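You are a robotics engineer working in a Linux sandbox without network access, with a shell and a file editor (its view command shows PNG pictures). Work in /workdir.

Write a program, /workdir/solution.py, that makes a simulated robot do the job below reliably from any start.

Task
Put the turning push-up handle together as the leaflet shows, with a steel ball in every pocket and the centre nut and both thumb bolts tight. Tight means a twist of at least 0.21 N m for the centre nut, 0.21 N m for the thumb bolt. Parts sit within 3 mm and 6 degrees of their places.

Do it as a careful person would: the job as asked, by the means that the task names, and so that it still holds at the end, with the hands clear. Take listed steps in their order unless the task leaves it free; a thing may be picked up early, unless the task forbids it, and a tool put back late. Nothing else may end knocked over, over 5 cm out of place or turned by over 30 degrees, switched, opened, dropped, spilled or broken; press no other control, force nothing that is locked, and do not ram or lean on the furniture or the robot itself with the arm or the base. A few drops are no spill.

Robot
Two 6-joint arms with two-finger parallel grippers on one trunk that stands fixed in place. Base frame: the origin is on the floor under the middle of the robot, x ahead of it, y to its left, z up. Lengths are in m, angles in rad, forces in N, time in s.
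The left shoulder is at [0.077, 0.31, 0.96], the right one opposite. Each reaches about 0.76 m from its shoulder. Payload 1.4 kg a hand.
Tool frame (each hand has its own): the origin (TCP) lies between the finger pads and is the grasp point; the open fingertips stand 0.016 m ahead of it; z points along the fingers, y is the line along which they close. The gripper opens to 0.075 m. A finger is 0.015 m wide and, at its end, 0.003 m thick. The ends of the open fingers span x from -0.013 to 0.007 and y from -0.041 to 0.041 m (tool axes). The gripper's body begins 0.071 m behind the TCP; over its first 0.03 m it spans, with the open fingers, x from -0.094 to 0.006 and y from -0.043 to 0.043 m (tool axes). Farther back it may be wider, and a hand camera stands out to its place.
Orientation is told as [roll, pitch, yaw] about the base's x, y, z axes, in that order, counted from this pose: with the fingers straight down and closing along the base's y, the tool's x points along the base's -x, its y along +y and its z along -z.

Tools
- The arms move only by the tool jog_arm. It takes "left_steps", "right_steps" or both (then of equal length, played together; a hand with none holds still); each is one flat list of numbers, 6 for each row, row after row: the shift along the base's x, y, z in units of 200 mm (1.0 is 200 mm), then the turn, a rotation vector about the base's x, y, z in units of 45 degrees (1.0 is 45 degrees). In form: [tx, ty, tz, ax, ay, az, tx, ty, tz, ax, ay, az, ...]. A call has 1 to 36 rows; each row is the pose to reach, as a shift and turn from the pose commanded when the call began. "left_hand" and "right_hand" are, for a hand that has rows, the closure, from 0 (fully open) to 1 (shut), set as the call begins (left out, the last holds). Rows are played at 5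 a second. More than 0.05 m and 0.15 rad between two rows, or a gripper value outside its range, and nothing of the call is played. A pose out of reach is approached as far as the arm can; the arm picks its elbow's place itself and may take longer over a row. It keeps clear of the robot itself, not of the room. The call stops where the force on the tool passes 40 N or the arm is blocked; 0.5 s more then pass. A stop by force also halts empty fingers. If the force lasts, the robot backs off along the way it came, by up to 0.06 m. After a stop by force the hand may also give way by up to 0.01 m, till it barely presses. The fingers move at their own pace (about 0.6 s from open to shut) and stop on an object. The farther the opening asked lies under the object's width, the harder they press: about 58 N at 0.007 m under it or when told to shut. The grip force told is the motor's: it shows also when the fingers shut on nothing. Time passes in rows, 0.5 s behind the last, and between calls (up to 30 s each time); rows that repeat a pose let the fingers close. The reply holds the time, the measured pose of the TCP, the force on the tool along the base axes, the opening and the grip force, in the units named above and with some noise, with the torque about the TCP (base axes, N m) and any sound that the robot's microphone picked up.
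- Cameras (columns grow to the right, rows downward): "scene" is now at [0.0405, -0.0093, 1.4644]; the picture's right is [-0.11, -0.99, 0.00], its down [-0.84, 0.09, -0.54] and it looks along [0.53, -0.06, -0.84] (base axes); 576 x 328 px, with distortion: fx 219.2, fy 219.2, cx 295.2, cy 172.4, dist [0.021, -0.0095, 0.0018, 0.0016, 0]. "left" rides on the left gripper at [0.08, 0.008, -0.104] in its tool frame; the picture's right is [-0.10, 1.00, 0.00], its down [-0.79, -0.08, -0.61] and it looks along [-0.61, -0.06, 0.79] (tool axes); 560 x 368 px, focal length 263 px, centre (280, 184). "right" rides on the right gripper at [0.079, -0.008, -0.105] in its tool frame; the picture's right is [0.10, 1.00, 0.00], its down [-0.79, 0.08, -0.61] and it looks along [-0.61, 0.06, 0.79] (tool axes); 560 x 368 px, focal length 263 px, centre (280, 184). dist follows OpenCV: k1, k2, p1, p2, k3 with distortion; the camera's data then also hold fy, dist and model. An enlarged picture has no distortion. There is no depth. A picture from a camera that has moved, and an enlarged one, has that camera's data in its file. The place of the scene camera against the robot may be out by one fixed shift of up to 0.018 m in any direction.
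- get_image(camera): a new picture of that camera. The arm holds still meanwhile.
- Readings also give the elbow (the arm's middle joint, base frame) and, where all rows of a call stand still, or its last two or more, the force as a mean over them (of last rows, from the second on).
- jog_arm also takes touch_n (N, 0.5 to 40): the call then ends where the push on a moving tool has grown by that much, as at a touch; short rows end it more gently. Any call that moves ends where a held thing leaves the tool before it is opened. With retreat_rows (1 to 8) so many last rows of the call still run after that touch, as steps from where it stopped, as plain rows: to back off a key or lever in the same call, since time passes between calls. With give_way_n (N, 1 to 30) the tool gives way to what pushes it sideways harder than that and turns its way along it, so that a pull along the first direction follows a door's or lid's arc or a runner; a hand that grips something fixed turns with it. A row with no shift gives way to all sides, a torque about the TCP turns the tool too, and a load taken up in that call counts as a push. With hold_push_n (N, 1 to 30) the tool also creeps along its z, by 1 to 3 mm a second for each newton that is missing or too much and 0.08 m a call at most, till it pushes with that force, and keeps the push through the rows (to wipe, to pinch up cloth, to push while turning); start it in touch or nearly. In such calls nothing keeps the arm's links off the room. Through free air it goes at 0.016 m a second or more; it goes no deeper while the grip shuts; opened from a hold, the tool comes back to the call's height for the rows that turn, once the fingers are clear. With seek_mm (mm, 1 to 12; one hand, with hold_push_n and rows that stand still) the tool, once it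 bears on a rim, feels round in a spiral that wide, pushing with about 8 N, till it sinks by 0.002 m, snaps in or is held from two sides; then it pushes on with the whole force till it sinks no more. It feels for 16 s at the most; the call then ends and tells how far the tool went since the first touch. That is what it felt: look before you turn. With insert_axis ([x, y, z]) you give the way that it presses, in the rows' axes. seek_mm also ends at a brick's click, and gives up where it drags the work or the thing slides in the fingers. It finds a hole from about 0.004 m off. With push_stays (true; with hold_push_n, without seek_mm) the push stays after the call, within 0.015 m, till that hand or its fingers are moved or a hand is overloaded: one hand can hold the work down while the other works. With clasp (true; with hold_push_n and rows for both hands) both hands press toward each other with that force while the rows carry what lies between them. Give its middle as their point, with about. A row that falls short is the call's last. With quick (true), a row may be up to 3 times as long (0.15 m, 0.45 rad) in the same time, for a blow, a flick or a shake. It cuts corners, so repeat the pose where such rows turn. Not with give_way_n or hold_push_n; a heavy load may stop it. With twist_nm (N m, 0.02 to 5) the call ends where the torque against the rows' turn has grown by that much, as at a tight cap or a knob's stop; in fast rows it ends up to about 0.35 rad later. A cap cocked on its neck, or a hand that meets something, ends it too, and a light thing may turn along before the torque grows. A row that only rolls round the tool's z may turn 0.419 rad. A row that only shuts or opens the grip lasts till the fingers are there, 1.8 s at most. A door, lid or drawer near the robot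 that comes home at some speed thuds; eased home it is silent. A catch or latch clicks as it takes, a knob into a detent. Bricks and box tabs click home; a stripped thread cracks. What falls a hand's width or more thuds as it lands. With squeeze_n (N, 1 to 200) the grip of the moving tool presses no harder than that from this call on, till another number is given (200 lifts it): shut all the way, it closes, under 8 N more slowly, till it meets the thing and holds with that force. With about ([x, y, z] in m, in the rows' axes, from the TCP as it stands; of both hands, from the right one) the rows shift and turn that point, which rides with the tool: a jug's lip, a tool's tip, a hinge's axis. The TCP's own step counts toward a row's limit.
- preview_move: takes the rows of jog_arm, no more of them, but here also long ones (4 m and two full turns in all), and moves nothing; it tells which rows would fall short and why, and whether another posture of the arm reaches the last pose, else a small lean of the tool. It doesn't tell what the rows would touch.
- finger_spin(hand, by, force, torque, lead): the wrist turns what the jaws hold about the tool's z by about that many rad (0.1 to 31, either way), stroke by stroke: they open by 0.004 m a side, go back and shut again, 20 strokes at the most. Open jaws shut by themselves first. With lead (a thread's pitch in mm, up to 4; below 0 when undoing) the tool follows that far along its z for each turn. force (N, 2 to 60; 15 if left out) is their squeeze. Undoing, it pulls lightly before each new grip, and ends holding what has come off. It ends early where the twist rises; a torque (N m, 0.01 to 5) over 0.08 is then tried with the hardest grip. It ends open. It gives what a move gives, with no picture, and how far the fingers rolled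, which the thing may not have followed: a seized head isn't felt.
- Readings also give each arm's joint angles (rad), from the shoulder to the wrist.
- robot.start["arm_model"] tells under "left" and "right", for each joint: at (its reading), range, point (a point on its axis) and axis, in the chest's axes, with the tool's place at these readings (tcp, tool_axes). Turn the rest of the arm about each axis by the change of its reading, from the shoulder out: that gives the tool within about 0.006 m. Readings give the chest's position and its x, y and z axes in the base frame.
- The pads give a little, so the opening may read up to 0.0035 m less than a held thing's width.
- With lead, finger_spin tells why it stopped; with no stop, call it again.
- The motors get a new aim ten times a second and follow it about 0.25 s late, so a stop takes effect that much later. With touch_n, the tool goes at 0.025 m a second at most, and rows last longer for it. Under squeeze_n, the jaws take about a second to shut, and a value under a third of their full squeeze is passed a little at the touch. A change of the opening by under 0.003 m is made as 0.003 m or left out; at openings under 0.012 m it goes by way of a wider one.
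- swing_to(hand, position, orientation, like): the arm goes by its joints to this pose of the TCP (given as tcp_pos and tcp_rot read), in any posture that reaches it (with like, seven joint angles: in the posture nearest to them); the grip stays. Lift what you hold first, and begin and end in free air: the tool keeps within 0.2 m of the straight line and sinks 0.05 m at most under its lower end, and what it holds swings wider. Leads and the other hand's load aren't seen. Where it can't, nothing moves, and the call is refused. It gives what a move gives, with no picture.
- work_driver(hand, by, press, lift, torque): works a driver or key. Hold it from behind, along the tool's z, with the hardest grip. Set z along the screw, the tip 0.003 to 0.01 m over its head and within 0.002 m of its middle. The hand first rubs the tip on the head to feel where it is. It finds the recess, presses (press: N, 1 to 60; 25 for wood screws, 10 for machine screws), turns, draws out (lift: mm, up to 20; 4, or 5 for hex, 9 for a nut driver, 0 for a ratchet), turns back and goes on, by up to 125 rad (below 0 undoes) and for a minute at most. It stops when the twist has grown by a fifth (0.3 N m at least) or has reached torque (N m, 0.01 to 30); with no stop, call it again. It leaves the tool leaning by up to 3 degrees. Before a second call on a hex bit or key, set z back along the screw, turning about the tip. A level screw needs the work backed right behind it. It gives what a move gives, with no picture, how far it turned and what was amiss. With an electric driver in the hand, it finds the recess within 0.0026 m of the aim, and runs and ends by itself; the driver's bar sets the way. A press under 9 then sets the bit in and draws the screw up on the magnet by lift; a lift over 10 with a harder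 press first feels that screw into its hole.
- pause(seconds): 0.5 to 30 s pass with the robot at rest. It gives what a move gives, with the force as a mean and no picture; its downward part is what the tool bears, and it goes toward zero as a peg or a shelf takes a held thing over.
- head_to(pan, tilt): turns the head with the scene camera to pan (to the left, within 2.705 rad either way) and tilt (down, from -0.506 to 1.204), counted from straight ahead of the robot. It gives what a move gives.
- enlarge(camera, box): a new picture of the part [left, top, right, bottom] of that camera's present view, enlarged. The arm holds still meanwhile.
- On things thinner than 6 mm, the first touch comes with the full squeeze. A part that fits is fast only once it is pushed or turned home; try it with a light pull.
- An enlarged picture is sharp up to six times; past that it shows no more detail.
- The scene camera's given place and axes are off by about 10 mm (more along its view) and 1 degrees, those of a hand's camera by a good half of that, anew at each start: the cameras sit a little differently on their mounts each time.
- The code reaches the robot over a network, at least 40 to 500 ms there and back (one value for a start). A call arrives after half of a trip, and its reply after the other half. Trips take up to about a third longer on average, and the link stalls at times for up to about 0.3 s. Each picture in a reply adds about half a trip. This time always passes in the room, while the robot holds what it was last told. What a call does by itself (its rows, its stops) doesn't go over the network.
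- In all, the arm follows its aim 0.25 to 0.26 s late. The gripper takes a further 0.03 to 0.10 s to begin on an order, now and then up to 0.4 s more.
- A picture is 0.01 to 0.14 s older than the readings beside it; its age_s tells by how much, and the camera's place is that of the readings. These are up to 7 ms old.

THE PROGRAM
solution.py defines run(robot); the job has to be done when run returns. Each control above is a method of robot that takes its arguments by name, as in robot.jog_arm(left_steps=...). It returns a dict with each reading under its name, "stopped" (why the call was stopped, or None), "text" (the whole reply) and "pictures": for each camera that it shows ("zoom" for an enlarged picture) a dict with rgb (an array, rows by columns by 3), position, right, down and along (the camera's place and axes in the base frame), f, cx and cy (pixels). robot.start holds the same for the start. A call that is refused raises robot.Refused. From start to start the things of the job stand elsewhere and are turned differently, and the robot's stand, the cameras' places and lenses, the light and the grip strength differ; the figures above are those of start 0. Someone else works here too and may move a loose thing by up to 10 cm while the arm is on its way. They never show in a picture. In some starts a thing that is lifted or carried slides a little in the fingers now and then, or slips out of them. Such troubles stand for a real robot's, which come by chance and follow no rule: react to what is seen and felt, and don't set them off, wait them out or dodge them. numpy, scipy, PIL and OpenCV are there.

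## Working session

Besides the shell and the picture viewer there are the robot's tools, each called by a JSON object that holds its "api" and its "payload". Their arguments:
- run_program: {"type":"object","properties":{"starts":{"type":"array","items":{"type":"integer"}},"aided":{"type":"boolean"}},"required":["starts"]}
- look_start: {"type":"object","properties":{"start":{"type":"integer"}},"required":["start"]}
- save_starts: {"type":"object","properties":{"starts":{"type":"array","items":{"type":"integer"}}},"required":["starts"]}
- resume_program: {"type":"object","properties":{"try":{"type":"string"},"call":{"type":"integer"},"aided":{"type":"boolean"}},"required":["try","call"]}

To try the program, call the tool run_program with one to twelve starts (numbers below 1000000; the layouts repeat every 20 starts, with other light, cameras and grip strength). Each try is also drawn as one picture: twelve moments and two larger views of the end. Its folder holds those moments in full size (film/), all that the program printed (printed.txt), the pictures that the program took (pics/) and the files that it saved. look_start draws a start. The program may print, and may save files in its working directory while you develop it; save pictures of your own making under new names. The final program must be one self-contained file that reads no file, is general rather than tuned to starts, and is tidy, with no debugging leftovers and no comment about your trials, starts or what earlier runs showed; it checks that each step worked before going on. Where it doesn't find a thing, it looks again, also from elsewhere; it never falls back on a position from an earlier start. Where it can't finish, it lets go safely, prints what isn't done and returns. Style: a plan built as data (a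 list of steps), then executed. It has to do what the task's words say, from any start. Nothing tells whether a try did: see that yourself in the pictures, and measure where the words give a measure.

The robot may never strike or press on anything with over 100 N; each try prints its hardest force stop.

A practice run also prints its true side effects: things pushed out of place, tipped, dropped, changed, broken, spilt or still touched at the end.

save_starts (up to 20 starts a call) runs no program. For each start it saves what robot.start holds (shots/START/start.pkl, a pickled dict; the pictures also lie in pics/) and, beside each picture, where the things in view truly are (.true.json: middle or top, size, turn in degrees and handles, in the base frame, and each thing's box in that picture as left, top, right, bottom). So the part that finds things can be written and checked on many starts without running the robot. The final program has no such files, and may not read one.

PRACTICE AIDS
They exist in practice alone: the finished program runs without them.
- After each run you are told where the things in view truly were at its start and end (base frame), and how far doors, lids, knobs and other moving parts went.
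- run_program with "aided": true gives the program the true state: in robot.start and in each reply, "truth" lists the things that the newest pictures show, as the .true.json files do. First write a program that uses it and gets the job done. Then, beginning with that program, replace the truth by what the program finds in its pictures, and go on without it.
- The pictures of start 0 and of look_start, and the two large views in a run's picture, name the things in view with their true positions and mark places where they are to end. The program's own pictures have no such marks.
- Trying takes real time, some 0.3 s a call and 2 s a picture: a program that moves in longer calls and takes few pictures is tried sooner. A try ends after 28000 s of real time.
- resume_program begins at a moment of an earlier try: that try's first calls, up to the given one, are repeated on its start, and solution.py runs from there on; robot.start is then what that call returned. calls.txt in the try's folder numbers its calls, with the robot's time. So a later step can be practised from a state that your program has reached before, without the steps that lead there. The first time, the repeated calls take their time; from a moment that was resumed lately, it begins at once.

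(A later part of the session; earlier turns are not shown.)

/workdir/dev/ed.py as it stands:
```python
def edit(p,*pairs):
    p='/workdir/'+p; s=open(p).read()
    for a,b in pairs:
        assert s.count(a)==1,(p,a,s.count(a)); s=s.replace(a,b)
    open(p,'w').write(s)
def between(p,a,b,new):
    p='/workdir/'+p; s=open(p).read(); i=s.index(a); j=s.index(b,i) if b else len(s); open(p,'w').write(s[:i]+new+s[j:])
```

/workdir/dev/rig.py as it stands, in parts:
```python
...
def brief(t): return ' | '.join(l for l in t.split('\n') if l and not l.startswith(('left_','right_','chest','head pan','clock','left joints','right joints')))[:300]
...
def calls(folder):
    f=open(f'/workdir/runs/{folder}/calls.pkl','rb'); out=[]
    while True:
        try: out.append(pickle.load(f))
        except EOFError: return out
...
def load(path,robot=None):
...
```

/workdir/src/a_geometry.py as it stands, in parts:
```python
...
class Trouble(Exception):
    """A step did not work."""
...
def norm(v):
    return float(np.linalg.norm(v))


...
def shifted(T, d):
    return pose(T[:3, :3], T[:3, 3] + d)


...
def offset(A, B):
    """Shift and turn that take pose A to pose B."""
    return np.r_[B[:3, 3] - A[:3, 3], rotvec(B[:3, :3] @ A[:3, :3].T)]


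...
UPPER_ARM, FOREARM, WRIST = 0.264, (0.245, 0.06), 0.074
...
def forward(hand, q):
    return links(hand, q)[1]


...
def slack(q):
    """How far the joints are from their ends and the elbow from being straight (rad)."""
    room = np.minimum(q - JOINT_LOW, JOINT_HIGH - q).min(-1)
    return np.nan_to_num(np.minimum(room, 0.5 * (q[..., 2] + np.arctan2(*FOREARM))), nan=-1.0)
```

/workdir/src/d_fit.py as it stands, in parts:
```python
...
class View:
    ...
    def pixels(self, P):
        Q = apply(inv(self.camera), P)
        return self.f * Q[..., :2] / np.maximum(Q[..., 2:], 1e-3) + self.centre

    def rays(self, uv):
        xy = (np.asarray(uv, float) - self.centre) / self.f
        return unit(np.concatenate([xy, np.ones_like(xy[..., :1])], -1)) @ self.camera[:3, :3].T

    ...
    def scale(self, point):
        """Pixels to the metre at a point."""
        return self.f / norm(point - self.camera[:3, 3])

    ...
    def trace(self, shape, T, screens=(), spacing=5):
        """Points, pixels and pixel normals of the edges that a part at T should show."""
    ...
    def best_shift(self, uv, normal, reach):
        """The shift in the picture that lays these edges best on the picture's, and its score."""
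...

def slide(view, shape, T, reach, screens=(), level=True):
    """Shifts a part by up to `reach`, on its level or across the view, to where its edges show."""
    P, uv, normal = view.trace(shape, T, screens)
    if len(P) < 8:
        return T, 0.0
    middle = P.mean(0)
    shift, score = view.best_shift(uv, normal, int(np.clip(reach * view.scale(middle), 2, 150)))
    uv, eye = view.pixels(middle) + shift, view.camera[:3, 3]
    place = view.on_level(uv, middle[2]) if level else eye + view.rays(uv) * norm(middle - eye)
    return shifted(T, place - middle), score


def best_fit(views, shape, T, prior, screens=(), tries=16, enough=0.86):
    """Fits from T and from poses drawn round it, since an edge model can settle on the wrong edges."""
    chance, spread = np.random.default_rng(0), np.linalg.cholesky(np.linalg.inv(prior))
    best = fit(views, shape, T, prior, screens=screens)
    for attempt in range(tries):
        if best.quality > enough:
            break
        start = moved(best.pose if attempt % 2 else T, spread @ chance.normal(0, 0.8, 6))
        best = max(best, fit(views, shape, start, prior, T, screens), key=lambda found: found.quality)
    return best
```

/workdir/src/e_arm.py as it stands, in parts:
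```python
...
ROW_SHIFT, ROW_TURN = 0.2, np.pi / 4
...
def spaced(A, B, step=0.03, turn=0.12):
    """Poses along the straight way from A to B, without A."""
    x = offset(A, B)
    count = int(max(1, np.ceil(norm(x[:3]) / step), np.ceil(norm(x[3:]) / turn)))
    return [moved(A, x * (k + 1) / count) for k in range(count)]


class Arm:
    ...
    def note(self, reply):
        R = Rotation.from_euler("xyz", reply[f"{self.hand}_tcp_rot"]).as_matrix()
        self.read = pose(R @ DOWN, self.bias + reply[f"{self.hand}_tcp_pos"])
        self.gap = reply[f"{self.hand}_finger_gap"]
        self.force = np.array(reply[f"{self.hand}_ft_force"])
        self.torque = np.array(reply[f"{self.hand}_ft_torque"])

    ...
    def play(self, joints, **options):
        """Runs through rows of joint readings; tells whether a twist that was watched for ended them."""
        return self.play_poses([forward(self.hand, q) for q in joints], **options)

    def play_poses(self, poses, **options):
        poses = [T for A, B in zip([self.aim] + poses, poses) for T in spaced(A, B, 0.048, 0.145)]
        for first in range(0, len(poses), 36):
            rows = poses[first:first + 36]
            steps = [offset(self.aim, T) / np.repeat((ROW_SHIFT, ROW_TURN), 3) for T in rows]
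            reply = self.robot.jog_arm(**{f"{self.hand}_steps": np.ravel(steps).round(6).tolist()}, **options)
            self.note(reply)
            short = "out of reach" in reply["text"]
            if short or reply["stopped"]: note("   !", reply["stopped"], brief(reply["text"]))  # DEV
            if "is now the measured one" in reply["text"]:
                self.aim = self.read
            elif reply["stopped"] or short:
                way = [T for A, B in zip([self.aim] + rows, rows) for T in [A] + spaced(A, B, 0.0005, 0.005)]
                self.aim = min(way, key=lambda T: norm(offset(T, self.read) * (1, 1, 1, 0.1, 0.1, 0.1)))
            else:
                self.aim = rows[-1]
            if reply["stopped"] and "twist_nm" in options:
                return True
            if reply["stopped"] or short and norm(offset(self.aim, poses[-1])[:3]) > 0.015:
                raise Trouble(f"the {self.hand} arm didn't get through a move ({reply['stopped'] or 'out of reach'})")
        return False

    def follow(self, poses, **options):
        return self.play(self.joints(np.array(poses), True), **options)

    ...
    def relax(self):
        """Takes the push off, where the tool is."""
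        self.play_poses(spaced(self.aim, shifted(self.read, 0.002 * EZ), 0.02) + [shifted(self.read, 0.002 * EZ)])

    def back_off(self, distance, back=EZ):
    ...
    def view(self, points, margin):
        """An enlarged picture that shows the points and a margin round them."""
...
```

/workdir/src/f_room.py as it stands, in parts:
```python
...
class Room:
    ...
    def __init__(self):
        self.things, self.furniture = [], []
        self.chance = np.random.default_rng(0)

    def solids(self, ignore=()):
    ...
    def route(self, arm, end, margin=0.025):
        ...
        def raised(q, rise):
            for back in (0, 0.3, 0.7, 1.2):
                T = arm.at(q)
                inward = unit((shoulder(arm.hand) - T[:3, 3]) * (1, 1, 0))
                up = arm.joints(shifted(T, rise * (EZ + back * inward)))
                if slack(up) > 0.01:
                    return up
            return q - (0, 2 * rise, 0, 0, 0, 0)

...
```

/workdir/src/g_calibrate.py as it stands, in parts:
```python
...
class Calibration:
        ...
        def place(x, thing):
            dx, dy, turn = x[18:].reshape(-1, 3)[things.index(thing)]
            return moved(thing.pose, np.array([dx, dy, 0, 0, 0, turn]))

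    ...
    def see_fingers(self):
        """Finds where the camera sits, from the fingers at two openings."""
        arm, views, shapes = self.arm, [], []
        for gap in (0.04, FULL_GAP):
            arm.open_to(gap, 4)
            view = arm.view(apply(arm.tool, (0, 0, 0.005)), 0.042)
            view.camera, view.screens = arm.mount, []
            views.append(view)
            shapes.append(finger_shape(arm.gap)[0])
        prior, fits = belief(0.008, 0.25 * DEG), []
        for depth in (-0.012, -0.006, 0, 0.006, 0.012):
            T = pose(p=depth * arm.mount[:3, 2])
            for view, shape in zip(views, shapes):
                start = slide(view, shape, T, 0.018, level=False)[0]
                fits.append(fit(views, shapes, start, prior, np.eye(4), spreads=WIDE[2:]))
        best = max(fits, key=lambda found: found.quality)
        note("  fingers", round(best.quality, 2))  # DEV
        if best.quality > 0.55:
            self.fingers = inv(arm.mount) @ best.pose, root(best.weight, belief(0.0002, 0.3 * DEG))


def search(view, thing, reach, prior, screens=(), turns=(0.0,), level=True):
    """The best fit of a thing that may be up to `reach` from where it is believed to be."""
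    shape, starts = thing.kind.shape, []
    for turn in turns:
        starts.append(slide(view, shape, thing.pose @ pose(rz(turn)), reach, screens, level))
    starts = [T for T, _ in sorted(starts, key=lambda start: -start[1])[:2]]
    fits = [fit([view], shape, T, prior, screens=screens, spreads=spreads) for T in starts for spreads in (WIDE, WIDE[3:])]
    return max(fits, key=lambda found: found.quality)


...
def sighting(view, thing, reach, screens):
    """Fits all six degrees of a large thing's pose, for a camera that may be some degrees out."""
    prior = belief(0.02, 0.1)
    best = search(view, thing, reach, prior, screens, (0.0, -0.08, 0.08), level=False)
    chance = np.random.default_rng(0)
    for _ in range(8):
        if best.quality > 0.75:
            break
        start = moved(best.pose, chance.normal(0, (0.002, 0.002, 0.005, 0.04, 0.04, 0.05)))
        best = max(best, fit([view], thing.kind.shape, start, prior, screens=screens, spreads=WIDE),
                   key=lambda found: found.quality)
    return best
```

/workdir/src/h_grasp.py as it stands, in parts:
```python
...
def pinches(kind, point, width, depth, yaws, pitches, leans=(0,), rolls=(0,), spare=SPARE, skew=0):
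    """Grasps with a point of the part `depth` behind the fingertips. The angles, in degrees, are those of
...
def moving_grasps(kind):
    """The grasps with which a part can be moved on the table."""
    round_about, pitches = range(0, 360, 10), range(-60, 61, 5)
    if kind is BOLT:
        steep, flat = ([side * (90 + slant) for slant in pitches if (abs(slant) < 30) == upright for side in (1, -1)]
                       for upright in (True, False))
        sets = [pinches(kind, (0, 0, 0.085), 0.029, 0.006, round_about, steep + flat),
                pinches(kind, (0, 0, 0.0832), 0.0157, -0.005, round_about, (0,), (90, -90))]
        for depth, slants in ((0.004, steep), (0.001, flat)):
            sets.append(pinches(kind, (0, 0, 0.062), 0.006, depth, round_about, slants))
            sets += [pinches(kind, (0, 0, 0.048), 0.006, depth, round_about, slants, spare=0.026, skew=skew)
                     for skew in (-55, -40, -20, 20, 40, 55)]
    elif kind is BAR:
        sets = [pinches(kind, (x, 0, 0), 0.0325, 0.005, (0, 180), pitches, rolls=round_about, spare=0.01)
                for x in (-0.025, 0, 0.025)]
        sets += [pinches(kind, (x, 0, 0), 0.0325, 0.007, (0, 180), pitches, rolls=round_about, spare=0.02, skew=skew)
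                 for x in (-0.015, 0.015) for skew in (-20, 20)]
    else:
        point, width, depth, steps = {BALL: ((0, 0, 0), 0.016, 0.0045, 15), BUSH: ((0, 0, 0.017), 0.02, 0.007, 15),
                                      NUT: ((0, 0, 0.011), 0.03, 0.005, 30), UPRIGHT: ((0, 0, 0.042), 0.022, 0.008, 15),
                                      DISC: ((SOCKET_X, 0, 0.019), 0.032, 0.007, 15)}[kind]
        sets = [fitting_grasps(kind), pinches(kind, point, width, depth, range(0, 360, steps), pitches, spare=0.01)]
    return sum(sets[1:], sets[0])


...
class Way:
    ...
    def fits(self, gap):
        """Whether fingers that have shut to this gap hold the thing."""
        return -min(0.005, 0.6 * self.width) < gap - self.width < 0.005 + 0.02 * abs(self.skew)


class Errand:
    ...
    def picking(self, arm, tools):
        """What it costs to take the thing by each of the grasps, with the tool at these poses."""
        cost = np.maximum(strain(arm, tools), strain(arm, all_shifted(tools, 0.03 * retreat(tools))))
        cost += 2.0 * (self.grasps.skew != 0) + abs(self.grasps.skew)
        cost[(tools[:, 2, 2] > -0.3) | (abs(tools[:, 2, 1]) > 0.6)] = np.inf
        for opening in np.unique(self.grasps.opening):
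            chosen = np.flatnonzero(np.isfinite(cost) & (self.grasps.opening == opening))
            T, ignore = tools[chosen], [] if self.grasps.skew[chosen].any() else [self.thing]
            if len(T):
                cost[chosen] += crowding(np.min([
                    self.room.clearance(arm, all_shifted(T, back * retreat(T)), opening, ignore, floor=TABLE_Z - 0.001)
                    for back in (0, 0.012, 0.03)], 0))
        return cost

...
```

```bash
cd /workdir; cat src/c_parts.py; sed -n '/^SIDE/,$p' src/a_geometry.py | tail -90
```

```text
# ---------------------------------------------------------------- the parts

POCKETS = [0.052 * rz(k * np.pi / 3)[:, 0] for k in range(6)]
PLATE_TOP, STUD_STEP, STUD_TOP = 0.012, 0.038, 0.054
BALL_RADIUS = 0.008
SOCKET_X, SOCKET_FLOOR, SOCKET_TOP = 0.055, 0.017, 0.0255
SHOULDER, SPIGOT_TOP = 0.055, 0.061
BAR_HALF = 0.0077
BOLT_SHANK, BOLT_LENGTH = 0.0753, 0.091
ALONG_X = pose(ry(np.pi / 2))


@dataclass(eq=False)
class Kind:
    name: str
    shape: Shape
    solids: list        # frame, half sizes and whether it is a cylinder along z
    height: float       # of its middle over its origin
    radius: float       # of a sphere round it
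    fold: int           # its symmetry about z, 0 for a round part
    clear: float = 0.5  # the share of its edges that a true fit finds


def cylinder(r, z0, z1, x=0.0, y=0.0, frame=np.eye(4)):
    return frame @ pose(p=(x, y, (z0 + z1) / 2)), np.array([r, r, (z1 - z0) / 2]), True


def brick(low, high):
    return pose(p=np.add(low, high) / 2), np.subtract(high, low) / 2, False


def base_kind():
    shape = Shape().tube(0, 0.0797, 0.0023, 0.011)
    for x, y, _ in POCKETS:
        shape.tube(0.0085, 0.0123, PLATE_TOP, 0.0166, x, y)
    shape.tube(0, 0.0059, PLATE_TOP, STUD_STEP, rims=False).circle(0, 0, STUD_STEP, 0.0059)
    shape.tube(0, 0.004, STUD_STEP, STUD_TOP, rims=False).circle(0, 0, STUD_TOP, 0.003)
    solids = [cylinder(0.08, 0, PLATE_TOP), cylinder(0.006, 0, STUD_TOP)]
    return Kind("base", shape, solids + [cylinder(0.0123, 0, 0.0166, x, y) for x, y, _ in POCKETS], 0.012, 0.082, 6)


def ball_kind():
    shape = Shape()
    shape.sphere = 0.0079
    return Kind("ball", shape, [cylinder(BALL_RADIUS, -BALL_RADIUS, BALL_RADIUS)], 0, 0.008, 0, 0.35)


def disc_kind():
    shape, solids = Shape().tube(0.01055, 0.074, 0, 0.008), [cylinder(0.074, 0, 0.008)]
    for x in (SOCKET_X, -SOCKET_X):
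        shape.tube(0, 0.0159, 0.008, SOCKET_FLOOR, x, rims=False)
        shape.tube(0.0116, 0.0159, SOCKET_FLOOR, SOCKET_TOP, x, rims=False)
        shape.circle(x, 0, SOCKET_TOP, 0.0159).circle(x, 0, SOCKET_TOP, 0.0116, 1, -1).circle(x, 0, 0.008, 0.0159, -1)
        shape.circle(x, 0, SOCKET_FLOOR, 0.0032, 1, -1).circle(x, 0, SOCKET_FLOOR, 0.0116, -1, -1)
        solids.append(cylinder(0.016, 0, SOCKET_TOP, x))
    return Kind("disc", shape, solids, 0.01, 0.076, 2, 0.4)


def bar_kind():
    x = np.linspace(-0.0402, 0.0402, 21)
    r = 0.0148 + 0.0013 * np.cos(x / 0.0402 * np.pi / 2)
    shape, solids = Shape().flank(x[1:-1], r[1:-1], ALONG_X), [cylinder(0.0163, -0.04, 0.04, frame=ALONG_X)]
    shape.hull([rx(a) @ (u, v, 0) for u, v in zip(x[::5], r[::5]) for a in np.arange(16) * np.pi / 8])
    for side in (1, -1):
        ends = sorted((side * 0.0402, side * 0.0698))
        low, high = (ends[0], -0.0129, -BAR_HALF), (ends[1], 0.0129, BAR_HALF)
        shape.box(low, high)
        for face in (1, -1):
            shape.circle(side * SOCKET_X, 0, face * BAR_HALF, 0.0068, face, 0.0)
        solids.append(brick(low, high))
    return Kind("bar", shape, solids, 0, 0.072, 2)


def bolt_kind():
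    shape = Shape().star(0.01392, 0.0008, 0.0794, BOLT_LENGTH).tube(0, 0.0104, BOLT_SHANK, 0.0794)
    shape.tube(0, 0.0028, 0.002, BOLT_SHANK, rims=False).circle(0, 0, 0.0004, 0.0015, -1)
    solids = [cylinder(0.003, 0, BOLT_SHANK), cylinder(0.0145, 0.079, BOLT_LENGTH), cylinder(0.0103, 0.075, 0.08)]
    return Kind("bolt", shape, solids, BOLT_LENGTH / 2, 0.049, 6, 0.45)


def fixture_kind(name, boxes, rings=()):
    shape = Shape()
    for low, high in boxes:
        shape.box(low, high)
    for x, y in rings:
        shape.tube(0.0083, 0.011, 0.008, 0.011, x, y)
    solids = [brick(*box) for box in boxes] + [cylinder(0.011, 0, 0.011, x, y) for x, y in rings]
    return Kind(name, shape, solids, boxes[-1][1][2] / 2, norm(boxes[0][1]), 2, 0.4)


BASE, BALL, DISC, BAR, BOLT = base_kind(), ball_kind(), disc_kind(), bar_kind(), bolt_kind()
BUSH = Kind("bush", Shape().tube(0.0065, 0.00985, 0, 0.026), [cylinder(0.01, 0, 0.026)], 0.013, 0.017, 0, 0.6)
NUT = Kind("nut", Shape().star(0.0149, 0.0009, 0.0049, 0.0159).circle(0, 0, 0.0159, 0.004, 1, -1),
           [cylinder(0.0155, 0, 0.0166)], 0.0083, 0.018, 6)
UPRIGHT = Kind("upright", Shape().tube(0, 0.01088, 0, SHOULDER).tube(0.00365, 0.0061, SHOULDER, SPIGOT_TOP),
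               [cylinder(0.011, 0, SHOULDER), cylinder(0.006, 0, SPIGOT_TOP)], 0.0305, 0.033, 0, 0.4)
TRAY_RINGS = list(itertools.product((-0.036, 0, 0.036), (-0.02, 0.02)))
TRAY = fixture_kind("tray", [((-0.057, -0.041, 0), (0.057, 0.041, 0.008))], TRAY_RINGS)
REST = fixture_kind("rest", [((-0.075, -0.02, 0), (0.075, 0.02, 0.003)),
                             ((-0.072, -0.016, 0.003), (-0.044, 0.016, 0.014)),
                             ((0.044, -0.016, 0.003), (0.072, 0.016, 0.014))])
BLOCK = fixture_kind("block", [((-0.055, -0.018, 0), (0.055, 0.018, 0.045))])
BLOCK.shape.circle(0.035, 0, 0.045, 0.0037, 1, 0).circle(-0.035, 0, 0.045, 0.0037, 1, 0)


@dataclass(eq=False)
class Thing:
    kind: Kind
    pose: np.ndarray    # None while a hand holds it

    @property
    def middle(self):
        return apply(self.pose, self.kind.height * EZ)

    @property
    def axis(self):
        return self.pose[:3, 0 if self.kind is BAR else 2]

    def solids(self):
        return [(self.pose @ frame, half, is_round) for frame, half, is_round in self.kind.solids]


@functools.cache
def skin(kind):
    """Points on a part's surface."""
    points = []
    for frame, half, is_round in kind.solids:
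        count = 16 if half[0] > 0.03 else 6
        ring = [rz(a)[:2, 0] for a in np.arange(count) * 2 * np.pi / count] if is_round else \
            list(itertools.product((-1, 1), repeat=2))
        heights = np.linspace(-1, 1, 2 + int(half[2] / 0.012))
        points += [apply(frame, half * (x, y, z)) for x, y in ring for z in heights]
    return np.array(points)


def distance_to(solids, P):
    """Signed distance of points from the nearest of the solids."""
    flat = P.reshape(-1, 3).astype(np.float32)
    best = np.full(len(flat), 1.0, np.float32)
    low, high = flat.min(0, initial=9), flat.max(0, initial=-9)
    for T, half, is_round in solids:
        if norm(np.clip(T[:3, 3], low, high) - T[:3, 3]) > norm(half) + 0.12:
            continue
        Q = abs((flat - T[:3, 3].astype(np.float32)) @ T[:3, :3].astype(np.float32))
        a, b, c = (Q[:, k] - np.float32(half[k]) for k in range(3))
        if is_round:
            a, b = np.hypot(Q[:, 0], Q[:, 1]) - np.float32(half[0]), np.float32(-1)
        outside = np.sqrt(np.maximum(a, 0) ** 2 + np.maximum(b, 0) ** 2 + np.maximum(c, 0) ** 2)
        np.minimum(best, outside + np.minimum(np.maximum(np.maximum(a, b), c), 0), out=best)
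    return best.reshape(P.shape[:-1])


# ---------------------------------------------------------------- the gripper

FULL_GAP = 0.075
FINGER_FRONT = 0.0066
FINGER = np.array([(0.016, -0.005, 0.003), (0.008, -0.012, 0.0042), (0.0, -0.0195, 0.0057),    # z, back edge's x
                   (-0.01, -0.028, 0.0075), (-0.021, -0.038, 0.012), (-0.0325, -0.049, 0.017),  # and thickness
                   (-0.045, -0.07, 0.022), (-0.058, -0.094, 0.026)])


def finger_points(gap, side):
    return np.array([(x, side * (gap / 2 + y), z) for z, back, thick in FINGER
                     for x in np.linspace(back, FINGER_FRONT, 3 if z > -0.03 else 5) for y in (0, thick)])


@functools.lru_cache(64)
def finger_shape(gap):
    """The fingers' solids, and those of their edges that the hand's camera sees sharply."""
    lines = [((0.0067, 0.00303, 0.0145), (0.0067, 0.00707, -0.008)),
             ((0.00693, 0.00866, -0.014), (0.00693, 0.01668, -0.033)),
             ((-0.0053, -0.00008, 0.0155), (-0.02961, 0.00065, -0.0115)),
             ((0.0056, -0.00008, 0.016), (-0.0038, -0.00008, 0.016)),
             ((0.0066, 0, 0.016), (0.0066, 0.0018, 0.016))]
    edges, solids = Shape(), Shape()
    for side in (1, -1):
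        for line in lines:
            edges.line(*(np.array(line) + (0, gap / 2, 0)) * (1, side, 1))
        points = finger_points(gap, side)
        solids.hull(points[points[:, 2] > -0.015]).hull(points[points[:, 2] < -0.005])
    return edges, solids


def hand_spheres(gap):
    """Centres (tool frame) and radii that cover the fingers, the gripper's body and its camera."""
    fingers = np.vstack([finger_points(gap, side) for side in (1, -1)])
    body = [(x, y, z, 0.02) for x in (-0.076, -0.044, -0.012) for y in (-0.03, 0, 0.03) for z in (-0.088, -0.12)]
    camera = [(0.083, 0, -0.121, 0.02), (0.077, 0, -0.107, 0.014), (0.055, 0, -0.125, 0.02), (0.025, 0, -0.13, 0.02)]
    return np.vstack([np.c_[fingers, np.zeros(len(fingers))], body, camera, [(-0.044, 0, -0.155, 0.05)]])
SIDE = {"left": 1, "right": -1}
DOWN = np.diag([-1.0, 1.0, -1.0])
UPPER_ARM, FOREARM, WRIST = 0.264, (0.245, 0.06), 0.074
HAND = np.array([-0.044, 0, -0.1663])
JOINT_LOW = np.array([-2.5, -1.536, -1.536, -3.107, -1.536, -2.059])
JOINT_HIGH = np.array([2.5, 2.059, 1.483, -0.035, 1.536, 2.059])


def shoulder(hand):
    return np.array([0.06, 0.3 * SIDE[hand], 0.96])


def links(hand, q):
    """Elbow, wrist pitch joint, wrist centre and tool pose at the joint angles q."""
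    R = rz(q[0])
    p = shoulder(hand) + 0.02 * R[:, 0]
    points = []
    for angle, link in zip(q[1:4], ((0, 0, UPPER_ARM), (FOREARM[0], 0, FOREARM[1]), (0, 0, -WRIST))):
        R = R @ ry(angle)
        p = p + R @ link
        points.append(p)
    R = R @ rx(q[4]) @ rz(q[5])
    return np.array(points), pose(R @ DOWN, p + R @ HAND)


def forward(hand, q):
    return links(hand, q)[1]


def inverse(hand, T, stretch=False):
    """Joint angles for one tool pose or a stack of them; out of reach NaN, or the arm stretched toward it."""
    R = T[..., :3, :3] @ DOWN
    w = T[..., :3, 3] - R @ HAND - shoulder(hand)
    pan = np.arctan2(w[..., 1], w[..., 0])
    c, s = np.cos(pan)[..., None], np.sin(pan)[..., None]
    ahead, across = c * R[..., 0, :] + s * R[..., 1, :], c * R[..., 1, :] - s * R[..., 0, :]
    pitch = np.arctan2(ahead[..., 2], R[..., 2, 2])
    x = np.hypot(w[..., 0], w[..., 1]) - 0.02 + WRIST * np.sin(pitch)
    z = w[..., 2] + WRIST * np.cos(pitch)
    fore = np.hypot(*FOREARM)
    cos_bend = (x * x + z * z - UPPER_ARM ** 2 - fore ** 2) / (2 * UPPER_ARM * fore)
    bend = np.where((abs(cos_bend) <= 1) | stretch, np.arccos(np.clip(cos_bend, -1, 1)), np.nan)
    lift = np.arctan2(x, z) - np.arctan2(fore * np.sin(bend), UPPER_ARM + fore * np.cos(bend))
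    elbow = bend - np.arctan2(*FOREARM)
    return np.stack([pan, lift, elbow, pitch - lift - elbow, np.arcsin(np.clip(-across[..., 2], -1, 1)),
                     np.arctan2(across[..., 0], across[..., 1])], -1)


def slack(q):
    """How far the joints are from their ends and the elbow from being straight (rad)."""
    room = np.minimum(q - JOINT_LOW, JOINT_HIGH - q).min(-1)
    return np.nan_to_num(np.minimum(room, 0.5 * (q[..., 2] + np.arctan2(*FOREARM))), nan=-1.0)
```

```bash
cd /workdir; grep -h "   !" runs/04[4-8]_start*/log.txt | cut -c1-330 | awk '{k=substr($0,1,40); if(c[k]++<2) print}' | head -20; cat dev/t30.py; head -12 src/a_geometry.py; cat dev/ed.py
```

```text
   ! stopped in row 5 (right hand): the torque grew by the amount asked; the commanded pose is now the measured one stopped in row 5 (right hand): the torque grew by the amount asked; the commanded pose is now the measured one
   ! stopped in row 26 (left hand): the held thing left the tool; the commanded pose is now the measured one stopped in row 26 (left hand): the held thing left the tool; the commanded pose is now the measured one
   ! stopped in row 8 (left hand): the held thing left the tool; the commanded pose is now the measured one stopped in row 8 (left hand): the held thing left the tool; the commanded pose is now the measured one
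   ! stopped in row 5 (left hand): the torque grew by the amount asked; the commanded pose is now the measured one stopped in row 5 (left hand): the torque grew by the amount asked; the commanded pose is now the measured one
   ! stopped in row 3 (right hand): the force on the tool passed its limit at 40 N (the readings are from after the stop); the commanded pose is now the measured one stops so far: 1, the hardest at 40 N | stopped in row 3 (right hand): the force on the tool passed its limit at 40 N (the readings are from after the stop); the com
   ! stopped in row 4 (right hand): the force on the tool passed its limit at 40 N (the readings are from after the stop); the commanded pose is now the measured one stops so far: 2, the hardest at 40 N | stopped in row 4 (right hand): the force on the tool passed its limit at 40 N (the readings are from after the stop); the com
   ! stopped in row 3 (right hand): the force on the tool passed its limit at 40 N (the readings are from after the stop); the commanded pose is now the measured one stops so far: 3, the hardest at 40 N | stopped in row 3 (right hand): the force on the tool passed its limit at 40 N (the readings are from after the stop); the com
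   ! None left hand out of reach, approached as far as the arm can: row 4 (row 4: joint 4 at its end (1 is at the shoulder); short by 0.011 m and 0.0 rad) | stops so far: 3, the hardest at 40 N
   ! stopped in row 9 (left hand): the held thing left the tool; the commanded pose is now the measured one heard: thud | stopped in row 9 (left hand): the held thing left the tool; the commanded pose is now the measured one
   ! stopped in row 4 (left hand): the arm was blocked; the commanded pose is now the measured one the left forearm leant on something, up to 17 N | stops so far: 1 | stopped in row 4 (left hand): the arm was blocked; the commanded pose is now the measured one
   ! stopped in row 4 (left hand): the arm was blocked; the commanded pose is now the measured one the left forearm leant on something, up to 15 N | stops so far: 2 | stopped in row 4 (left hand): the arm was blocked; the commanded pose is now the measured one
   ! stopped in row 6 (left hand): the torque grew by the amount asked; the commanded pose is now the measured one stops so far: 2 | stopped in row 6 (left hand): the torque grew by the amount asked; the commanded pose is now the measured one
   ! stopped in row 17 (left hand): the torque grew by the amount asked; the commanded pose is now the measured one stops so far: 2 | stopped in row 17 (left hand): the torque grew by the amount asked; the commanded pose is now the measured one
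   ! stopped in row 3 (left hand): the torque grew by the amount asked; the commanded pose is now the measured one stopped in row 3 (left hand): the torque grew by the amount asked; the commanded pose is now the measured one
   ! stopped in row 17 (right hand): the torque grew by the amount asked; the commanded pose is now the measured one stopped in row 17 (right hand): the torque grew by the amount asked; the commanded pose is now the measured one
   ! stopped in row 16 (right hand): the torque grew by the amount asked; the commanded pose is now the measured one stopped in row 16 (right hand): the torque grew by the amount asked; the commanded pose is now the measured one
   ! stopped in row 4 (left hand): the torque grew by the amount asked; the commanded pose is now the measured one stopped in row 4 (left hand): the torque grew by the amount asked; the commanded pose is now the measured one
exec(open('/workdir/dev/off.py').read())
M=pickle.load(open('dev/maps.pkl','rb')); st=ostate('013_start10')
for s in map(int,sys.argv[1:]):
    b=object.__new__(Bench); b.robot=None; b.room=Room(); b.head_error=None; b.handle={}; b.blanks=[]; b.arms=[oarm(st,h) for h in SIDE]; b.park=lambda *a:0
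    for a in b.arms: a.assume(np.zeros(18))
    head_picture=lambda r: View(M[s]); os.chdir('/tmp'); b.survey(); base=b.handle['base']; out=[]
    def go(kind,targets,rise,prices=0.):
        for t in b.loose(kind):
            t0=time.time(); e=Errand(b.room,t,fitting_grasps(kind),targets,rise,prices); w=e.best(b.arms)
            out.append(f"{kind.name} "+(f"{w.arm.hand[0]}{w.cost:.1f}{slants(w)}".replace(' ','') if w else 'NONE'))
            if not w or w.cost>AWKWARD:
                got=[b.detour([e],w.cost-1 if w else np.inf)]
                try: out[-1]+=f"->{got[0].arm.hand[0]}{got[0].cost:.1f}{slants(got[0])}w{got[0].width:.3f}/{got[0].opening:.3f}({time.time()-t0:.0f}s)".replace(' ','')
                except AttributeError: out[-1]+='!!!'
        for t in b.loose(kind): b.room.things.remove(t)
        return w
    def add(name,kind,T): b.handle[name]=Thing(kind,T); b.room.things.append(b.handle[name])
    t1=time.time()
    go(BALL,alike(BALL,b.pocket(0)),.03); go(BUSH,alike(BUSH,shifted(base.pose,.012*EZ)),.06)
    tg=alike(DISC,shifted(base.pose,.028*EZ)); pr=np.tile([foresight(b,T) for T in tg[:18]],2); out.append(f'prices {pr.min():.1f}-{pr.max():.1f}')
    w=go(DISC,tg,.05,pr-pr.min()); D=w.target if w else tg[pr.argmin()]; add('disc',DISC,D)
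    z=best_stance(b.room,b.arms,D[:3,3]+.011*EZ,0,.026,[base],(0,)); out.append(f'press {z.arm.hand[0]}{z.cost:.1f}p{z.pitch/DEG:.0f}')
    go(NUT,alike(NUT,shifted(base.pose,.046*EZ)),.04)
    z=best_stance(b.room,b.arms,base.pose[:3,3]+.05*EZ,.006,.042,[],(120,60)); out.append(f'screw {z.arm.hand[0]}{z.cost:.1f}p{z.pitch/DEG:.0f}s{np.ptp(z.yaws)/DEG:.0f}' if z else 'screw NONE')
    go(UPRIGHT,alike(UPRIGHT,D@pose(p=(SOCKET_X,0,.017))),.045)
    for sd in (1,-1): add(('u',sd),UPRIGHT,D@pose(p=(sd*SOCKET_X,0,.017)))
    B=shifted(D,(BAR_SEAT-DISC_SEAT)*EZ); go(BAR,alike(BAR,B),.04); add('bar',BAR,B)
    far=max((1,-1),key=lambda sd:norm(apply(B,(sd*SOCKET_X,0,0))-shoulder('right')))
    go(BOLT,alike(BOLT,B@pose(p=(far*SOCKET_X,0,-.022))),.05)
    for sd in (1,-1):
        z=best_stance(b.room,b.arms,apply(B,(sd*SOCKET_X,0,.02)),.0045,.042,[],(120,60)); out.append(f'screw {z.arm.hand[0]}{z.cost:.1f}p{z.pitch/DEG:.0f}s{np.ptp(z.yaws)/DEG:.0f}' if z else 'screw NONE')
    out=[o for o in out if not o.startswith('ball') or 'NONE' in o]; print(s,f'{time.time()-t1:.0f}s',', '.join(out))
"""Assembles the turning push-up handle: balls, bush, disc, nut, uprights, bar, bolts.

Parts are found with the head camera and measured by fitting edge models to the hand
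cameras' pictures. The arms are calibrated on the handle's base at the start. The job
itself is the list PLAN at the end of this file.
"""
import functools
import itertools
from dataclasses import dataclass

import cv2
import numpy as np
def edit(p,*pairs):
    p='/workdir/'+p; s=open(p).read()
    for a,b in pairs:
        assert s.count(a)==1,(p,a,s.count(a)); s=s.replace(a,b)
    open(p,'w').write(s)
def between(p,a,b,new):
    p='/workdir/'+p; s=open(p).read(); i=s.index(a); j=s.index(b,i) if b else len(s); open(p,'w').write(s[:i]+new+s[j:])
```

```bash
cd /workdir; cp -r src snap/before_ctx9; cat > /tmp/e1.py <<'EOF'
exec(open('/workdir/dev/ed.py').read())
# ---- geometry
edit('src/a_geometry.py',
 ("import itertools\n","import itertools\nimport re\n"),
 ("0.5 * (q[..., 2] + np.arctan2(*FOREARM))), nan=-1.0)","0.5 * (q[..., 2] + np.arctan2(*FOREARM) - 0.15)), nan=-1.0)"))
# ---- fit
between('src/d_fit.py','def slide(','def best_fit(','''def slide(view, shape, T, reach, screens=(), rise=0.01):
    """Shifts a part by up to `reach` to where its edges show; `rise` is the doubt in its height against that in its place."""
    P, uv, normal = view.trace(shape, T, screens)
    if len(P) < 8:
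        return T, 0.0
    middle = P.mean(0)
    shift, score = view.best_shift(uv, normal, int(np.clip(reach * view.scale(middle), 2, 150)))
    ray, to_eye = view.rays(view.pixels(middle) + shift), view.camera[:3, 3] - middle
    weighted = ray * (1, 1, rise ** -2)
    return shifted(T, to_eye - ray * (to_eye @ weighted) / (ray @ weighted)), score


''')
edit('src/g_calibrate.py',
 ("start = slide(view, shape, T, 0.018, level=False)[0]","start = slide(view, shape, T, 0.018, rise=1.0)[0]"),
 ("turns=(0.0,), level=True):","turns=(0.0,), rise=0.25):"),
 ("reach, screens, level))","reach, screens, rise))"),
 ("(0.0, -0.08, 0.08), level=False)","(0.0, -0.08, 0.08), rise=1.0)"))
# ---- arm
between('src/e_arm.py','    def play_poses(','    def follow(','''    def play_poses(self, poses, **options):
        if not np.isfinite(poses).all():
            raise Trouble(f"a move is out of the {self.hand} arm's reach")
        while poses:
            poses = [T for A, B in zip([self.aim] + poses, poses) for T in spaced(A, B, 0.048, 0.145)]
            steps = [offset(self.aim, T) / np.repeat((ROW_SHIFT, ROW_TURN), 3) for T in poses[:36]]
            reply = self.robot.jog_arm(**{f"{self.hand}_steps": np.ravel(steps).round(6).tolist()}, **options)
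            self.note(reply)
            short = re.search(r"out of reach\\D*(\\d+)", reply["text"])
            if short or reply["stopped"]: note("   !", brief(reply["text"]))  # DEV
            played = int(short[1]) if short else len(steps)
            self.aim = self.read if "is now the measured one" in reply["text"] else self.left_off(poses[:played], reply, short)
            if reply["stopped"] and "twist_nm" in options:
                return True
            if reply["stopped"] or short and norm((self.aim - poses[played - 1])[:3, 3]) > 0.025:
                raise Trouble(f"the {self.hand} arm didn't get through a move ({reply['stopped'] or 'out of reach'})")
            poses = poses[played:]
        return False

''')
EOF
python - <<'EOF'
import pickle,glob,re
for f in sorted(glob.glob('/workdir/runs/0[34]*_start*/calls.pkl')):
    try:
        fh=open(f,'rb'); out=[]
        while True:
            try: out.append(pickle.load(fh))
            except EOFError: break
    except Exception as e: continue
    for i,(n,k,r) in enumerate(out):
        if n=='jog_arm' and 'out of reach' in r['text']:
            h='left' if 'left_steps' in k else 'right'; import numpy as np
            st=np.reshape(k[h+'_steps'],(-1,6)); j=i-1
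            while h+'_tcp_pos' not in out[j][2]: j-=1
            mv=np.array(r[h+'_tcp_pos'])-out[j][2][h+'_tcp_pos']
            L=[l for l in r['text'].split('\n') if 'out of reach' in l][0]; N=int(re.search(r"out of reach\D*(\d+)",L)[1])
            print(f[14:26],i,len(st),L[:200],'| moved',mv.round(3),'rowN',(st[N-1,:3]*.2).round(3),'last',(st[-1,:3]*.2).round(3),round(r['clock']-out[j][2]['clock'],1))
EOF
```

```text
043_start0/c 1 9 right hand out of reach, approached as far as the arm can: row 5 (row 5: joint 4 at its end (1 is at the shoulder); short by 0.01 m and 0.0 rad) | moved [-0.04  -0.127  0.005] rowN [-0.047 -0.137  0.008] last [-0.085 -0.246  0.014] 1.7
048_start11/ 1492 18 left hand out of reach, approached as far as the arm can: row 4 (row 4: joint 4 at its end (1 is at the shoulder); short by 0.011 m and 0.0 rad) | moved [ 0.013 -0.001 -0.001] rowN [ 0.025 -0.005 -0.005] last [ 0.139 -0.064 -0.127] 1.6
```

```bash
cd /workdir; python - <<'EOF'
s=open('/tmp/e1.py').read()
s=s[:s.index('# ---- arm')].replace(''' ("import itertools\\n","import itertools\\nimport re\\n"),\n''','')
open('/tmp/e1.py','w').write(s)
EOF
cat >> /tmp/e1.py <<'EOF'
edit('src/e_arm.py',
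 ('''        return self.play_poses([forward(self.hand, q) for q in joints], **options)
''','''        joints = np.clip(joints, JOINT_LOW + 0.005, JOINT_HIGH - 0.005)
        return self.play_poses([forward(self.hand, q) for q in joints], **options)
'''),
 ('''        self.play_poses(spaced(self.aim, shifted(self.read, 0.002 * EZ), 0.02) + [shifted(self.read, 0.002 * EZ)])
''','''        if self.aim[2, 3] < self.read[2, 3] + 0.002:
            self.play_poses(spaced(self.aim, shifted(self.read, 0.002 * EZ), 0.02) + [shifted(self.read, 0.002 * EZ)])
'''))
edit('src/f_room.py',
 ("if slack(up) > 0.01:","if slack(up) > 0.04:"),
 ('''        self.things, self.furniture = [], []
''','''        self.things, self.furniture = [], []
        self.mishaps = []       # tool poses with which taking something went wrong
'''))
edit('src/h_grasp.py',
 ("return -min(0.005, 0.6 * self.width) < gap","return -min(0.005, 0.58 * self.width) < gap"),
 ('''        cost[(tools[:, 2, 2] > -0.3)''','''        for T in self.room.mishaps:
            cost += 3.0 * np.exp(-(((tools - T)[:, :3] / (0.5, 0.5, 0.5, 0.03)) ** 2).sum((1, 2)))
        cost[(tools[:, 2, 2] > -0.3)'''),
 ('''                 for x in (-0.015, 0.015) for skew in (-20, 20)]
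''','''                 for x in (-0.015, 0.015) for skew in (-20, 20)]
        sets += [pinches(kind, (x, 0, 0), 0.03, 0.005, (0, 180), pitches, rolls=round_about, spare=0.012)
                 for x in (-0.034, 0.034)]
'''))
EOF
python /tmp/e1.py; grep -n "level=" src/*.py; cp dev/t30.py /tmp/t30.py; (timeout 560 python dev/t30.py 0 1 2 3 4 5 6 7 8 9 > /tmp/o1.txt 2>&1 &  timeout 560 python dev/t30.py 10 11 12 13 14 15 16 17 18 19 > /tmp/o2.txt 2>&1; wait); grep -hv survey /tmp/o1.txt /tmp/o2.txt
```

```text
src/k_bench.py:134:            found = max(found, search(view, thing, 0.008, prior, level=False), key=lambda other: other.quality)
src/k_bench.py:143:    def measure(self, arm, part, points=None, turn=0.02, reach=0.006, turns=(0.0,), level=True):
src/l_steps.py:331:                                 turns=(0, 0.35, 0.7), level=False)
0 19s bush l1.1[30,30], prices 1.1-1.5, disc r0.1[10,10], press r0.7p0, nut l1.2[30,30], screw r0.3p12s120, upright l0.4[20,20], upright l0.4[20,20], bar r2.3[41,41], bolt NONE->r5.1[49,48]w0.006/0.020(7s), bolt NONE->r2.4[8,8]w0.016/0.030(6s), screw l1.1p25s60, screw r1.5p20s60
1 9s bush l0.5[0,0], prices 0.5-1.3, disc r0.5[20,20], press r0.6p0, nut l0.4[10,10], screw r0.3p12s120, upright l0.1[10,10], upright l0.1[10,10], bar r2.3[32,31], bolt r2.2[28,55], bolt r2.1[28,55], screw l0.9p20s60, screw r1.0p20s60
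2 16s bush l1.1[30,30], prices 0.9-5.0, disc r0.2[0,0], press l0.6p0, nut l0.3[10,10], screw l0.2p12s120, upright l0.3[10,10], upright l0.3[10,10], bar r2.7[31,30], bolt NONE!!!, bolt NONE->r2.4[8,8]w0.016/0.030(7s), screw r1.9p40s60, screw r0.9p20s60
3 27s ball NONE!!!, bush l0.2[0,0], prices 0.3-4.2, disc l0.0[0,0], press l0.5p0, nut l0.2[0,0], screw l0.1p0s120, upright l0.0[0,0], upright l0.1[0,0], bar r0.5[20,20], bolt r2.5[28,55], bolt r2.6[28,55], screw l0.9p0s60, screw r0.7p12s60
4 42s bush l0.2[0,0], prices 0.7-4.7, disc r0.1[10,10], press l0.5p0, nut l0.2[0,0], screw l0.2p12s120, upright l0.1[10,10], upright l0.1[10,10], bar r5.5[40,60]->r3.8[36,36]w0.030/0.042(13s), bolt NONE->r2.9[14,16]w0.006/0.020(17s), bolt NONE->r2.4[9,8]w0.016/0.030(4s), screw l1.5p12s60, screw r0.9p20s60
5 21s bush l0.2[0,0], prices 1.0-4.5, disc l0.2[10,10], press l0.5p0, nut l0.2[0,0], screw l0.2p0s120, upright l0.1[10,10], upright l0.1[10,10], bar l3.8[36,35]->r1.2[19,18]w0.033/0.043(6s), bolt NONE->r3.7[41,41]w0.016/0.030(2s), bolt NONE!!!, screw l1.2p12s60, screw l1.2p12s60
6 8s bush r0.3[10,10], prices 0.7-1.1, disc r0.1[10,10], press r0.6p0, nut l1.2[30,30], screw r0.3p12s120, upright l0.4[20,20], upright l0.4[20,20], bar r3.4[32,32], bolt r2.2[28,55], bolt NONE->r5.5[42,43]w0.029/0.043(1s), screw l0.9p25s60, screw r2.1p20s60
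7 13s bush l0.2[0,0], prices 0.6-4.2, disc l0.0[0,0], press l0.5p0, nut l0.2[0,0], screw l0.2p0s120, upright l0.0[0,0], upright l0.1[0,0], bar r1.6[40,40], bolt l2.9[29,55], bolt NONE->r2.5[7,7]w0.029/0.043(4s), screw l0.8p0s60, screw l0.8p0s60
8 21s bush l0.3[0,0], prices 1.4-5.0, disc l0.1[0,0], press l0.6p0, nut l0.3[0,0], screw l0.2p12s120, upright l0.1[10,10], upright l0.1[10,10], bar r4.1[41,54]->r7.5[46,48]w0.033/0.053(6s), bolt NONE->r2.6[13,13]w0.006/0.020(7s), bolt NONE->r5.5[51,50]w0.016/0.030(2s), screw l1.1p20s60, screw l1.7p20s60
9 62s bush l1.3[30,30], prices 0.6-1.1, disc r0.1[0,0], press r0.6p0, nut l1.4[30,30], screw r0.3p12s120, upright l0.7[20,20], upright l0.7[20,20], bar r0.7[12,10], bolt NONE->r4.8[39,39]w0.006/0.020(6s), bolt NONE->r4.5[32,33]w0.006/0.020(2s), screw l1.1p30s60, screw r1.9p25s60
10 22s bush l0.7[20,20], prices 0.7-1.3, disc r0.1[0,0], press r0.6p0, nut r0.3[0,0], screw r0.3p12s120, upright l1.5[40,40], upright l1.5[40,40], bar NONE->r2.7[22,20]w0.030/0.042(9s), bolt r2.1[28,55], bolt NONE->r2.9[26,21]w0.016/0.030(4s), screw r1.5p20s60, screw l0.9p20s60
11 18s bush l0.7[20,20], prices 2.2-5.7, disc r0.9[30,30], press l1.2p20, nut l0.7[20,20], screw l0.8p30s120, upright l0.9[30,30], upright l0.9[30,30], bar NONE!!!, bolt NONE->r3.8[28,28]w0.006/0.020(4s), bolt NONE->r2.8[5,3]w0.029/0.043(6s), screw l3.1p35s60, screw r1.2p35s60
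12 12s bush l0.5[10,10], prices 0.2-0.3, disc r0.0[0,0], press r0.5p0, nut r0.2[0,0], screw r0.2p0s120, upright l0.1[10,10], upright l0.1[10,10], bar r0.6[10,10], bolt r2.1[28,55], bolt NONE->r3.0[32,31]w0.016/0.030(3s), screw l0.9p12s60, screw r0.8p0s60
13 36s bush l0.5[0,0], prices 1.1-5.1, disc r0.2[0,0], press l0.6p0, nut l0.5[10,10], screw l0.4p12s120, upright l0.2[10,10], upright l0.4[20,20], bar NONE->r3.3[23,22]w0.033/0.043(7s), bolt r4.3[24,60]->r2.3[8,8]w0.016/0.030(16s), bolt NONE!!!, screw l1.9p20s60, screw r0.9p20s60
14 29s bush l0.2[0,0], prices 0.6-4.2, disc l0.2[10,10], press l0.5p0, nut l0.2[0,0], screw l0.2p0s120, upright l0.1[0,0], upright l0.1[10,10], bar r2.4[41,41], bolt NONE->r2.3[8,8]w0.029/0.043(13s), bolt NONE->r3.0[10,10]w0.006/0.020(5s), screw l0.9p12s60, screw l0.8p0s60
15 27s bush l0.3[0,0], prices 1.2-5.1, disc r0.3[0,0], press l0.6p0, nut l0.3[0,0], screw l0.3p12s120, upright l0.3[10,10], upright l0.4[20,20], bar NONE->r3.7[46,46]w0.030/0.042(5s), bolt NONE->r3.4[8,8]w0.016/0.030(13s), bolt NONE->r4.5[38,38]w0.029/0.043(3s), screw r0.8p20s60, screw r2.3p40s60
16 21s bush l0.6[20,20], prices 0.6-1.2, disc r0.1[10,10], press r0.6p0, nut l0.7[20,20], screw r0.3p12s120, upright l0.2[10,10], upright l0.6[20,20], bar NONE->r3.5[20,21]w0.030/0.042(5s), bolt NONE->r2.3[7,8]w0.016/0.030(9s), bolt r2.8[29,55], screw l0.9p20s60, screw r1.2p20s60
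17 10s bush r0.2[0,0], prices 0.3-0.6, disc r0.1[0,0], press r0.5p0, nut l0.7[20,20], screw r0.2p12s120, upright l1.5[40,40], upright r1.5[40,40], bar r0.3[3,0], bolt r2.1[28,55], bolt r3.8[19,65]->r3.2[24,24]w0.006/0.020(2s), screw r1.2p12s60, screw l0.9p20s60
18 22s bush l0.4[0,0], prices 1.4-5.2, disc r0.3[10,10], press l0.7p0, nut l0.4[0,0], screw l0.4p12s120, upright l0.4[20,20], upright l0.4[20,20], bar NONE->r2.0[11,10]w0.030/0.042(8s), bolt NONE->r4.5[20,20]w0.006/0.020(3s), bolt NONE->r4.9[48,48]w0.006/0.020(5s), screw l2.6p30s60, screw r0.9p20s60
19 27s ball NONE!!!, bush r1.7[40,40], prices 1.0-5.0, disc r0.3[10,10], press l0.6p0, nut l0.3[0,0], screw l0.3p12s120, upright l0.2[10,10], upright l0.2[10,10], bar r2.7[41,41], bolt NONE->r2.5[13,13]w0.029/0.043(5s), bolt NONE->r5.4[32,36]w0.006/0.020(3s), screw r0.9p20s60, screw l2.4p20s60
```

```bash
cd /workdir; cat dev/t32.py; cat dev/off.py | head -60
```

```text
exec(open('/workdir/dev/off.py').read())
M=pickle.load(open('dev/maps.pkl','rb')); st=ostate('013_start10')
s=int(sys.argv[1]); kind=KINDS[sys.argv[2]]
b=object.__new__(Bench); b.robot=None; b.room=Room(); b.head_error=None; b.handle={}; b.blanks=[]; b.arms=[oarm(st,h) for h in SIDE]; b.park=lambda *a:0
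for a in b.arms: a.assume(np.zeros(18))
head_picture=lambda r: View(M[s]); os.chdir('/tmp'); b.survey()
b.room.things=[t for t in b.room.things if t.kind in (BASE,BAR,BOLT,REST,BLOCK,TRAY) and not (kind is BOLT and t.kind is BAR)]
print('leaflet',[(T[:3,3],h) for T,h,_ in b.table.solids()[3:]])
for t in b.loose(kind):
    print(t.middle,t.axis); g=moving_grasps(kind); tools=g.taking(t.pose); rows=[]
    for arm in b.arms:
        sl=np.minimum(slack(arm.joints(tools)),slack(arm.joints(all_shifted(tools,.03*retreat(tools))))); ks=np.flatnonzero((sl>.03)&(tools[:,2,2]<-.3)&(abs(tools[:,2,1])<.6))
        for op in np.unique(g.opening):
            kk=ks[g.opening[ks]==op]
            if len(kk):
                c=np.min([b.room.clearance(arm,all_shifted(tools[kk],bk*retreat(tools[kk])),op,[t],floor=TABLE_Z-.001) for bk in (0,.012,.03)],0)
                for k in np.argsort(-c)[:2]: rows.append((c[k],arm,kk[k],sl[kk[k]]))
    for c,arm,k,sl in sorted(rows,key=lambda r:-r[0])[:5]:
        sp=hand_spheres(g.opening[k]); P=apply(tools[k],sp[:,:3]); r=sp[:,3]+.006*(sp[:,3]>0)
        d={n:(distance_to(so,P)-r) for n,so in [('furn%d'%i,[f]) for i,f in enumerate(b.room.furniture)]+[(o.kind.name+str(i),o.solids()) for i,o in enumerate(b.room.things) if o is not t]}; d['floor']=P[:,2]-.739-r
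        print('  ',arm.hand,mm(c),round(sl,2),'open',g.opening[k].round(3),'skew',round(g.skew[k]/DEG),'z',tools[k][:3,2],[(n,mm(v.min()),sp[v.argmin(),:3].round(3).tolist()) for n,v in d.items() if v.min()<.002])
exec(open('/workdir/dev/rig.py').read())
from PIL import Image
def grid(ims,cols,out='/workdir/pics/m.png'):
    h=max(i.shape[0] for i in ims); w=max(i.shape[1] for i in ims); W=np.zeros((h*((len(ims)+cols-1)//cols),w*cols,3),np.uint8)
    for k,i in enumerate(ims): W[(k//cols)*h:(k//cols)*h+i.shape[0],(k%cols)*w:(k%cols)*w+i.shape[1]]=i
    Image.fromarray(W).save(out)
def draw(v,items,k=1,screens=(),text='',gamma=1):
    im=cv2.resize(v.rgb,None,fx=k,fy=k,interpolation=cv2.INTER_CUBIC)
    if gamma!=1: im=(255*(im/255.)**gamma).astype(np.uint8)
    for i,(sh,T) in enumerate(items):
        P,uv,n=v.trace(sh,T,screens,5)
        for u in uv: cv2.circle(im,tuple(np.round((u+.5)*k-.5).astype(int).tolist()),1 if k>1 else 0,[(0,255,0),(0,255,255),(255,255,0)][i%3],-1)
    if text: cv2.putText(im,text,(4,14),0,0.45,(255,255,0),1)
    return im
def opic(run,name):
    f=f'/workdir/runs/{run}/pics/{name}'; p=json.load(open(f+'.json')); p['rgb']=np.array(Image.open(f+'.png').convert('RGB')); return p
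def oarm(st,h):
    a=Arm.__new__(Arm); a.hand=h; a.load=a.grip=a.way=None; a.told_mount=st[h][2]; a.aim=st[h][1]; a.f=263.1; a.frame=np.array([560,368]); a.assume(st[h][0]); return a
def oview(run,name,a,gap):
    v=View(opic(run,name)); a.read=v.read=v.told@inv(a.told_mount); v.tool=a.tool; v.camera=v.tool@a.mount; v.screens=[(finger_shape(gap)[1],v.tool)]; return v
def ostate(run,name='state.pkl'): return pickle.load(open(f'/workdir/runs/{run}/{name}','rb'))
def names(run): return [os.path.basename(f)[:-4] for f in sorted(glob.glob(f'/workdir/runs/{run}/pics/*.png'),key=lambda f:int(f.split('/')[-1].split('_')[0]))]
def picmap(run,C=None):
    """call number -> picture name"""
    C=C or calls(run); N=[n for n in names(run) if not n.startswith('000')]; out={}; i=0
    for n,(name,k,r) in enumerate(C):
        if n and r.get('pictures'):
            for c,p in r['pictures'].items():
                while i<len(N):
                    j=json.load(open(f'/workdir/runs/{run}/pics/{N[i]}.json')); i+=1
                    if np.allclose(j['position'],p['position']) and abs(j['cx']-p['cx'])<.01 and abs(j['f']-p['f'])<.1: out[n]=N[i-1]; break
    return out
def stepcalls(run):
    return {int(l.split()[1]):int(l.split('@call ')[1].split()[0]) for l in open(f'/workdir/runs/{run}/log.txt') if l.startswith('STEP')}
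def cview(run,C,PM,n,bench):
    h=C[n][1]['camera']; a=bench.arms[h=='right']; gap=next(C[m][2][h+'_finger_gap'] for m in range(n,-1,-1) if h+'_finger_gap' in C[m][2])
    return oview(run,PM[n],a,gap),a
```

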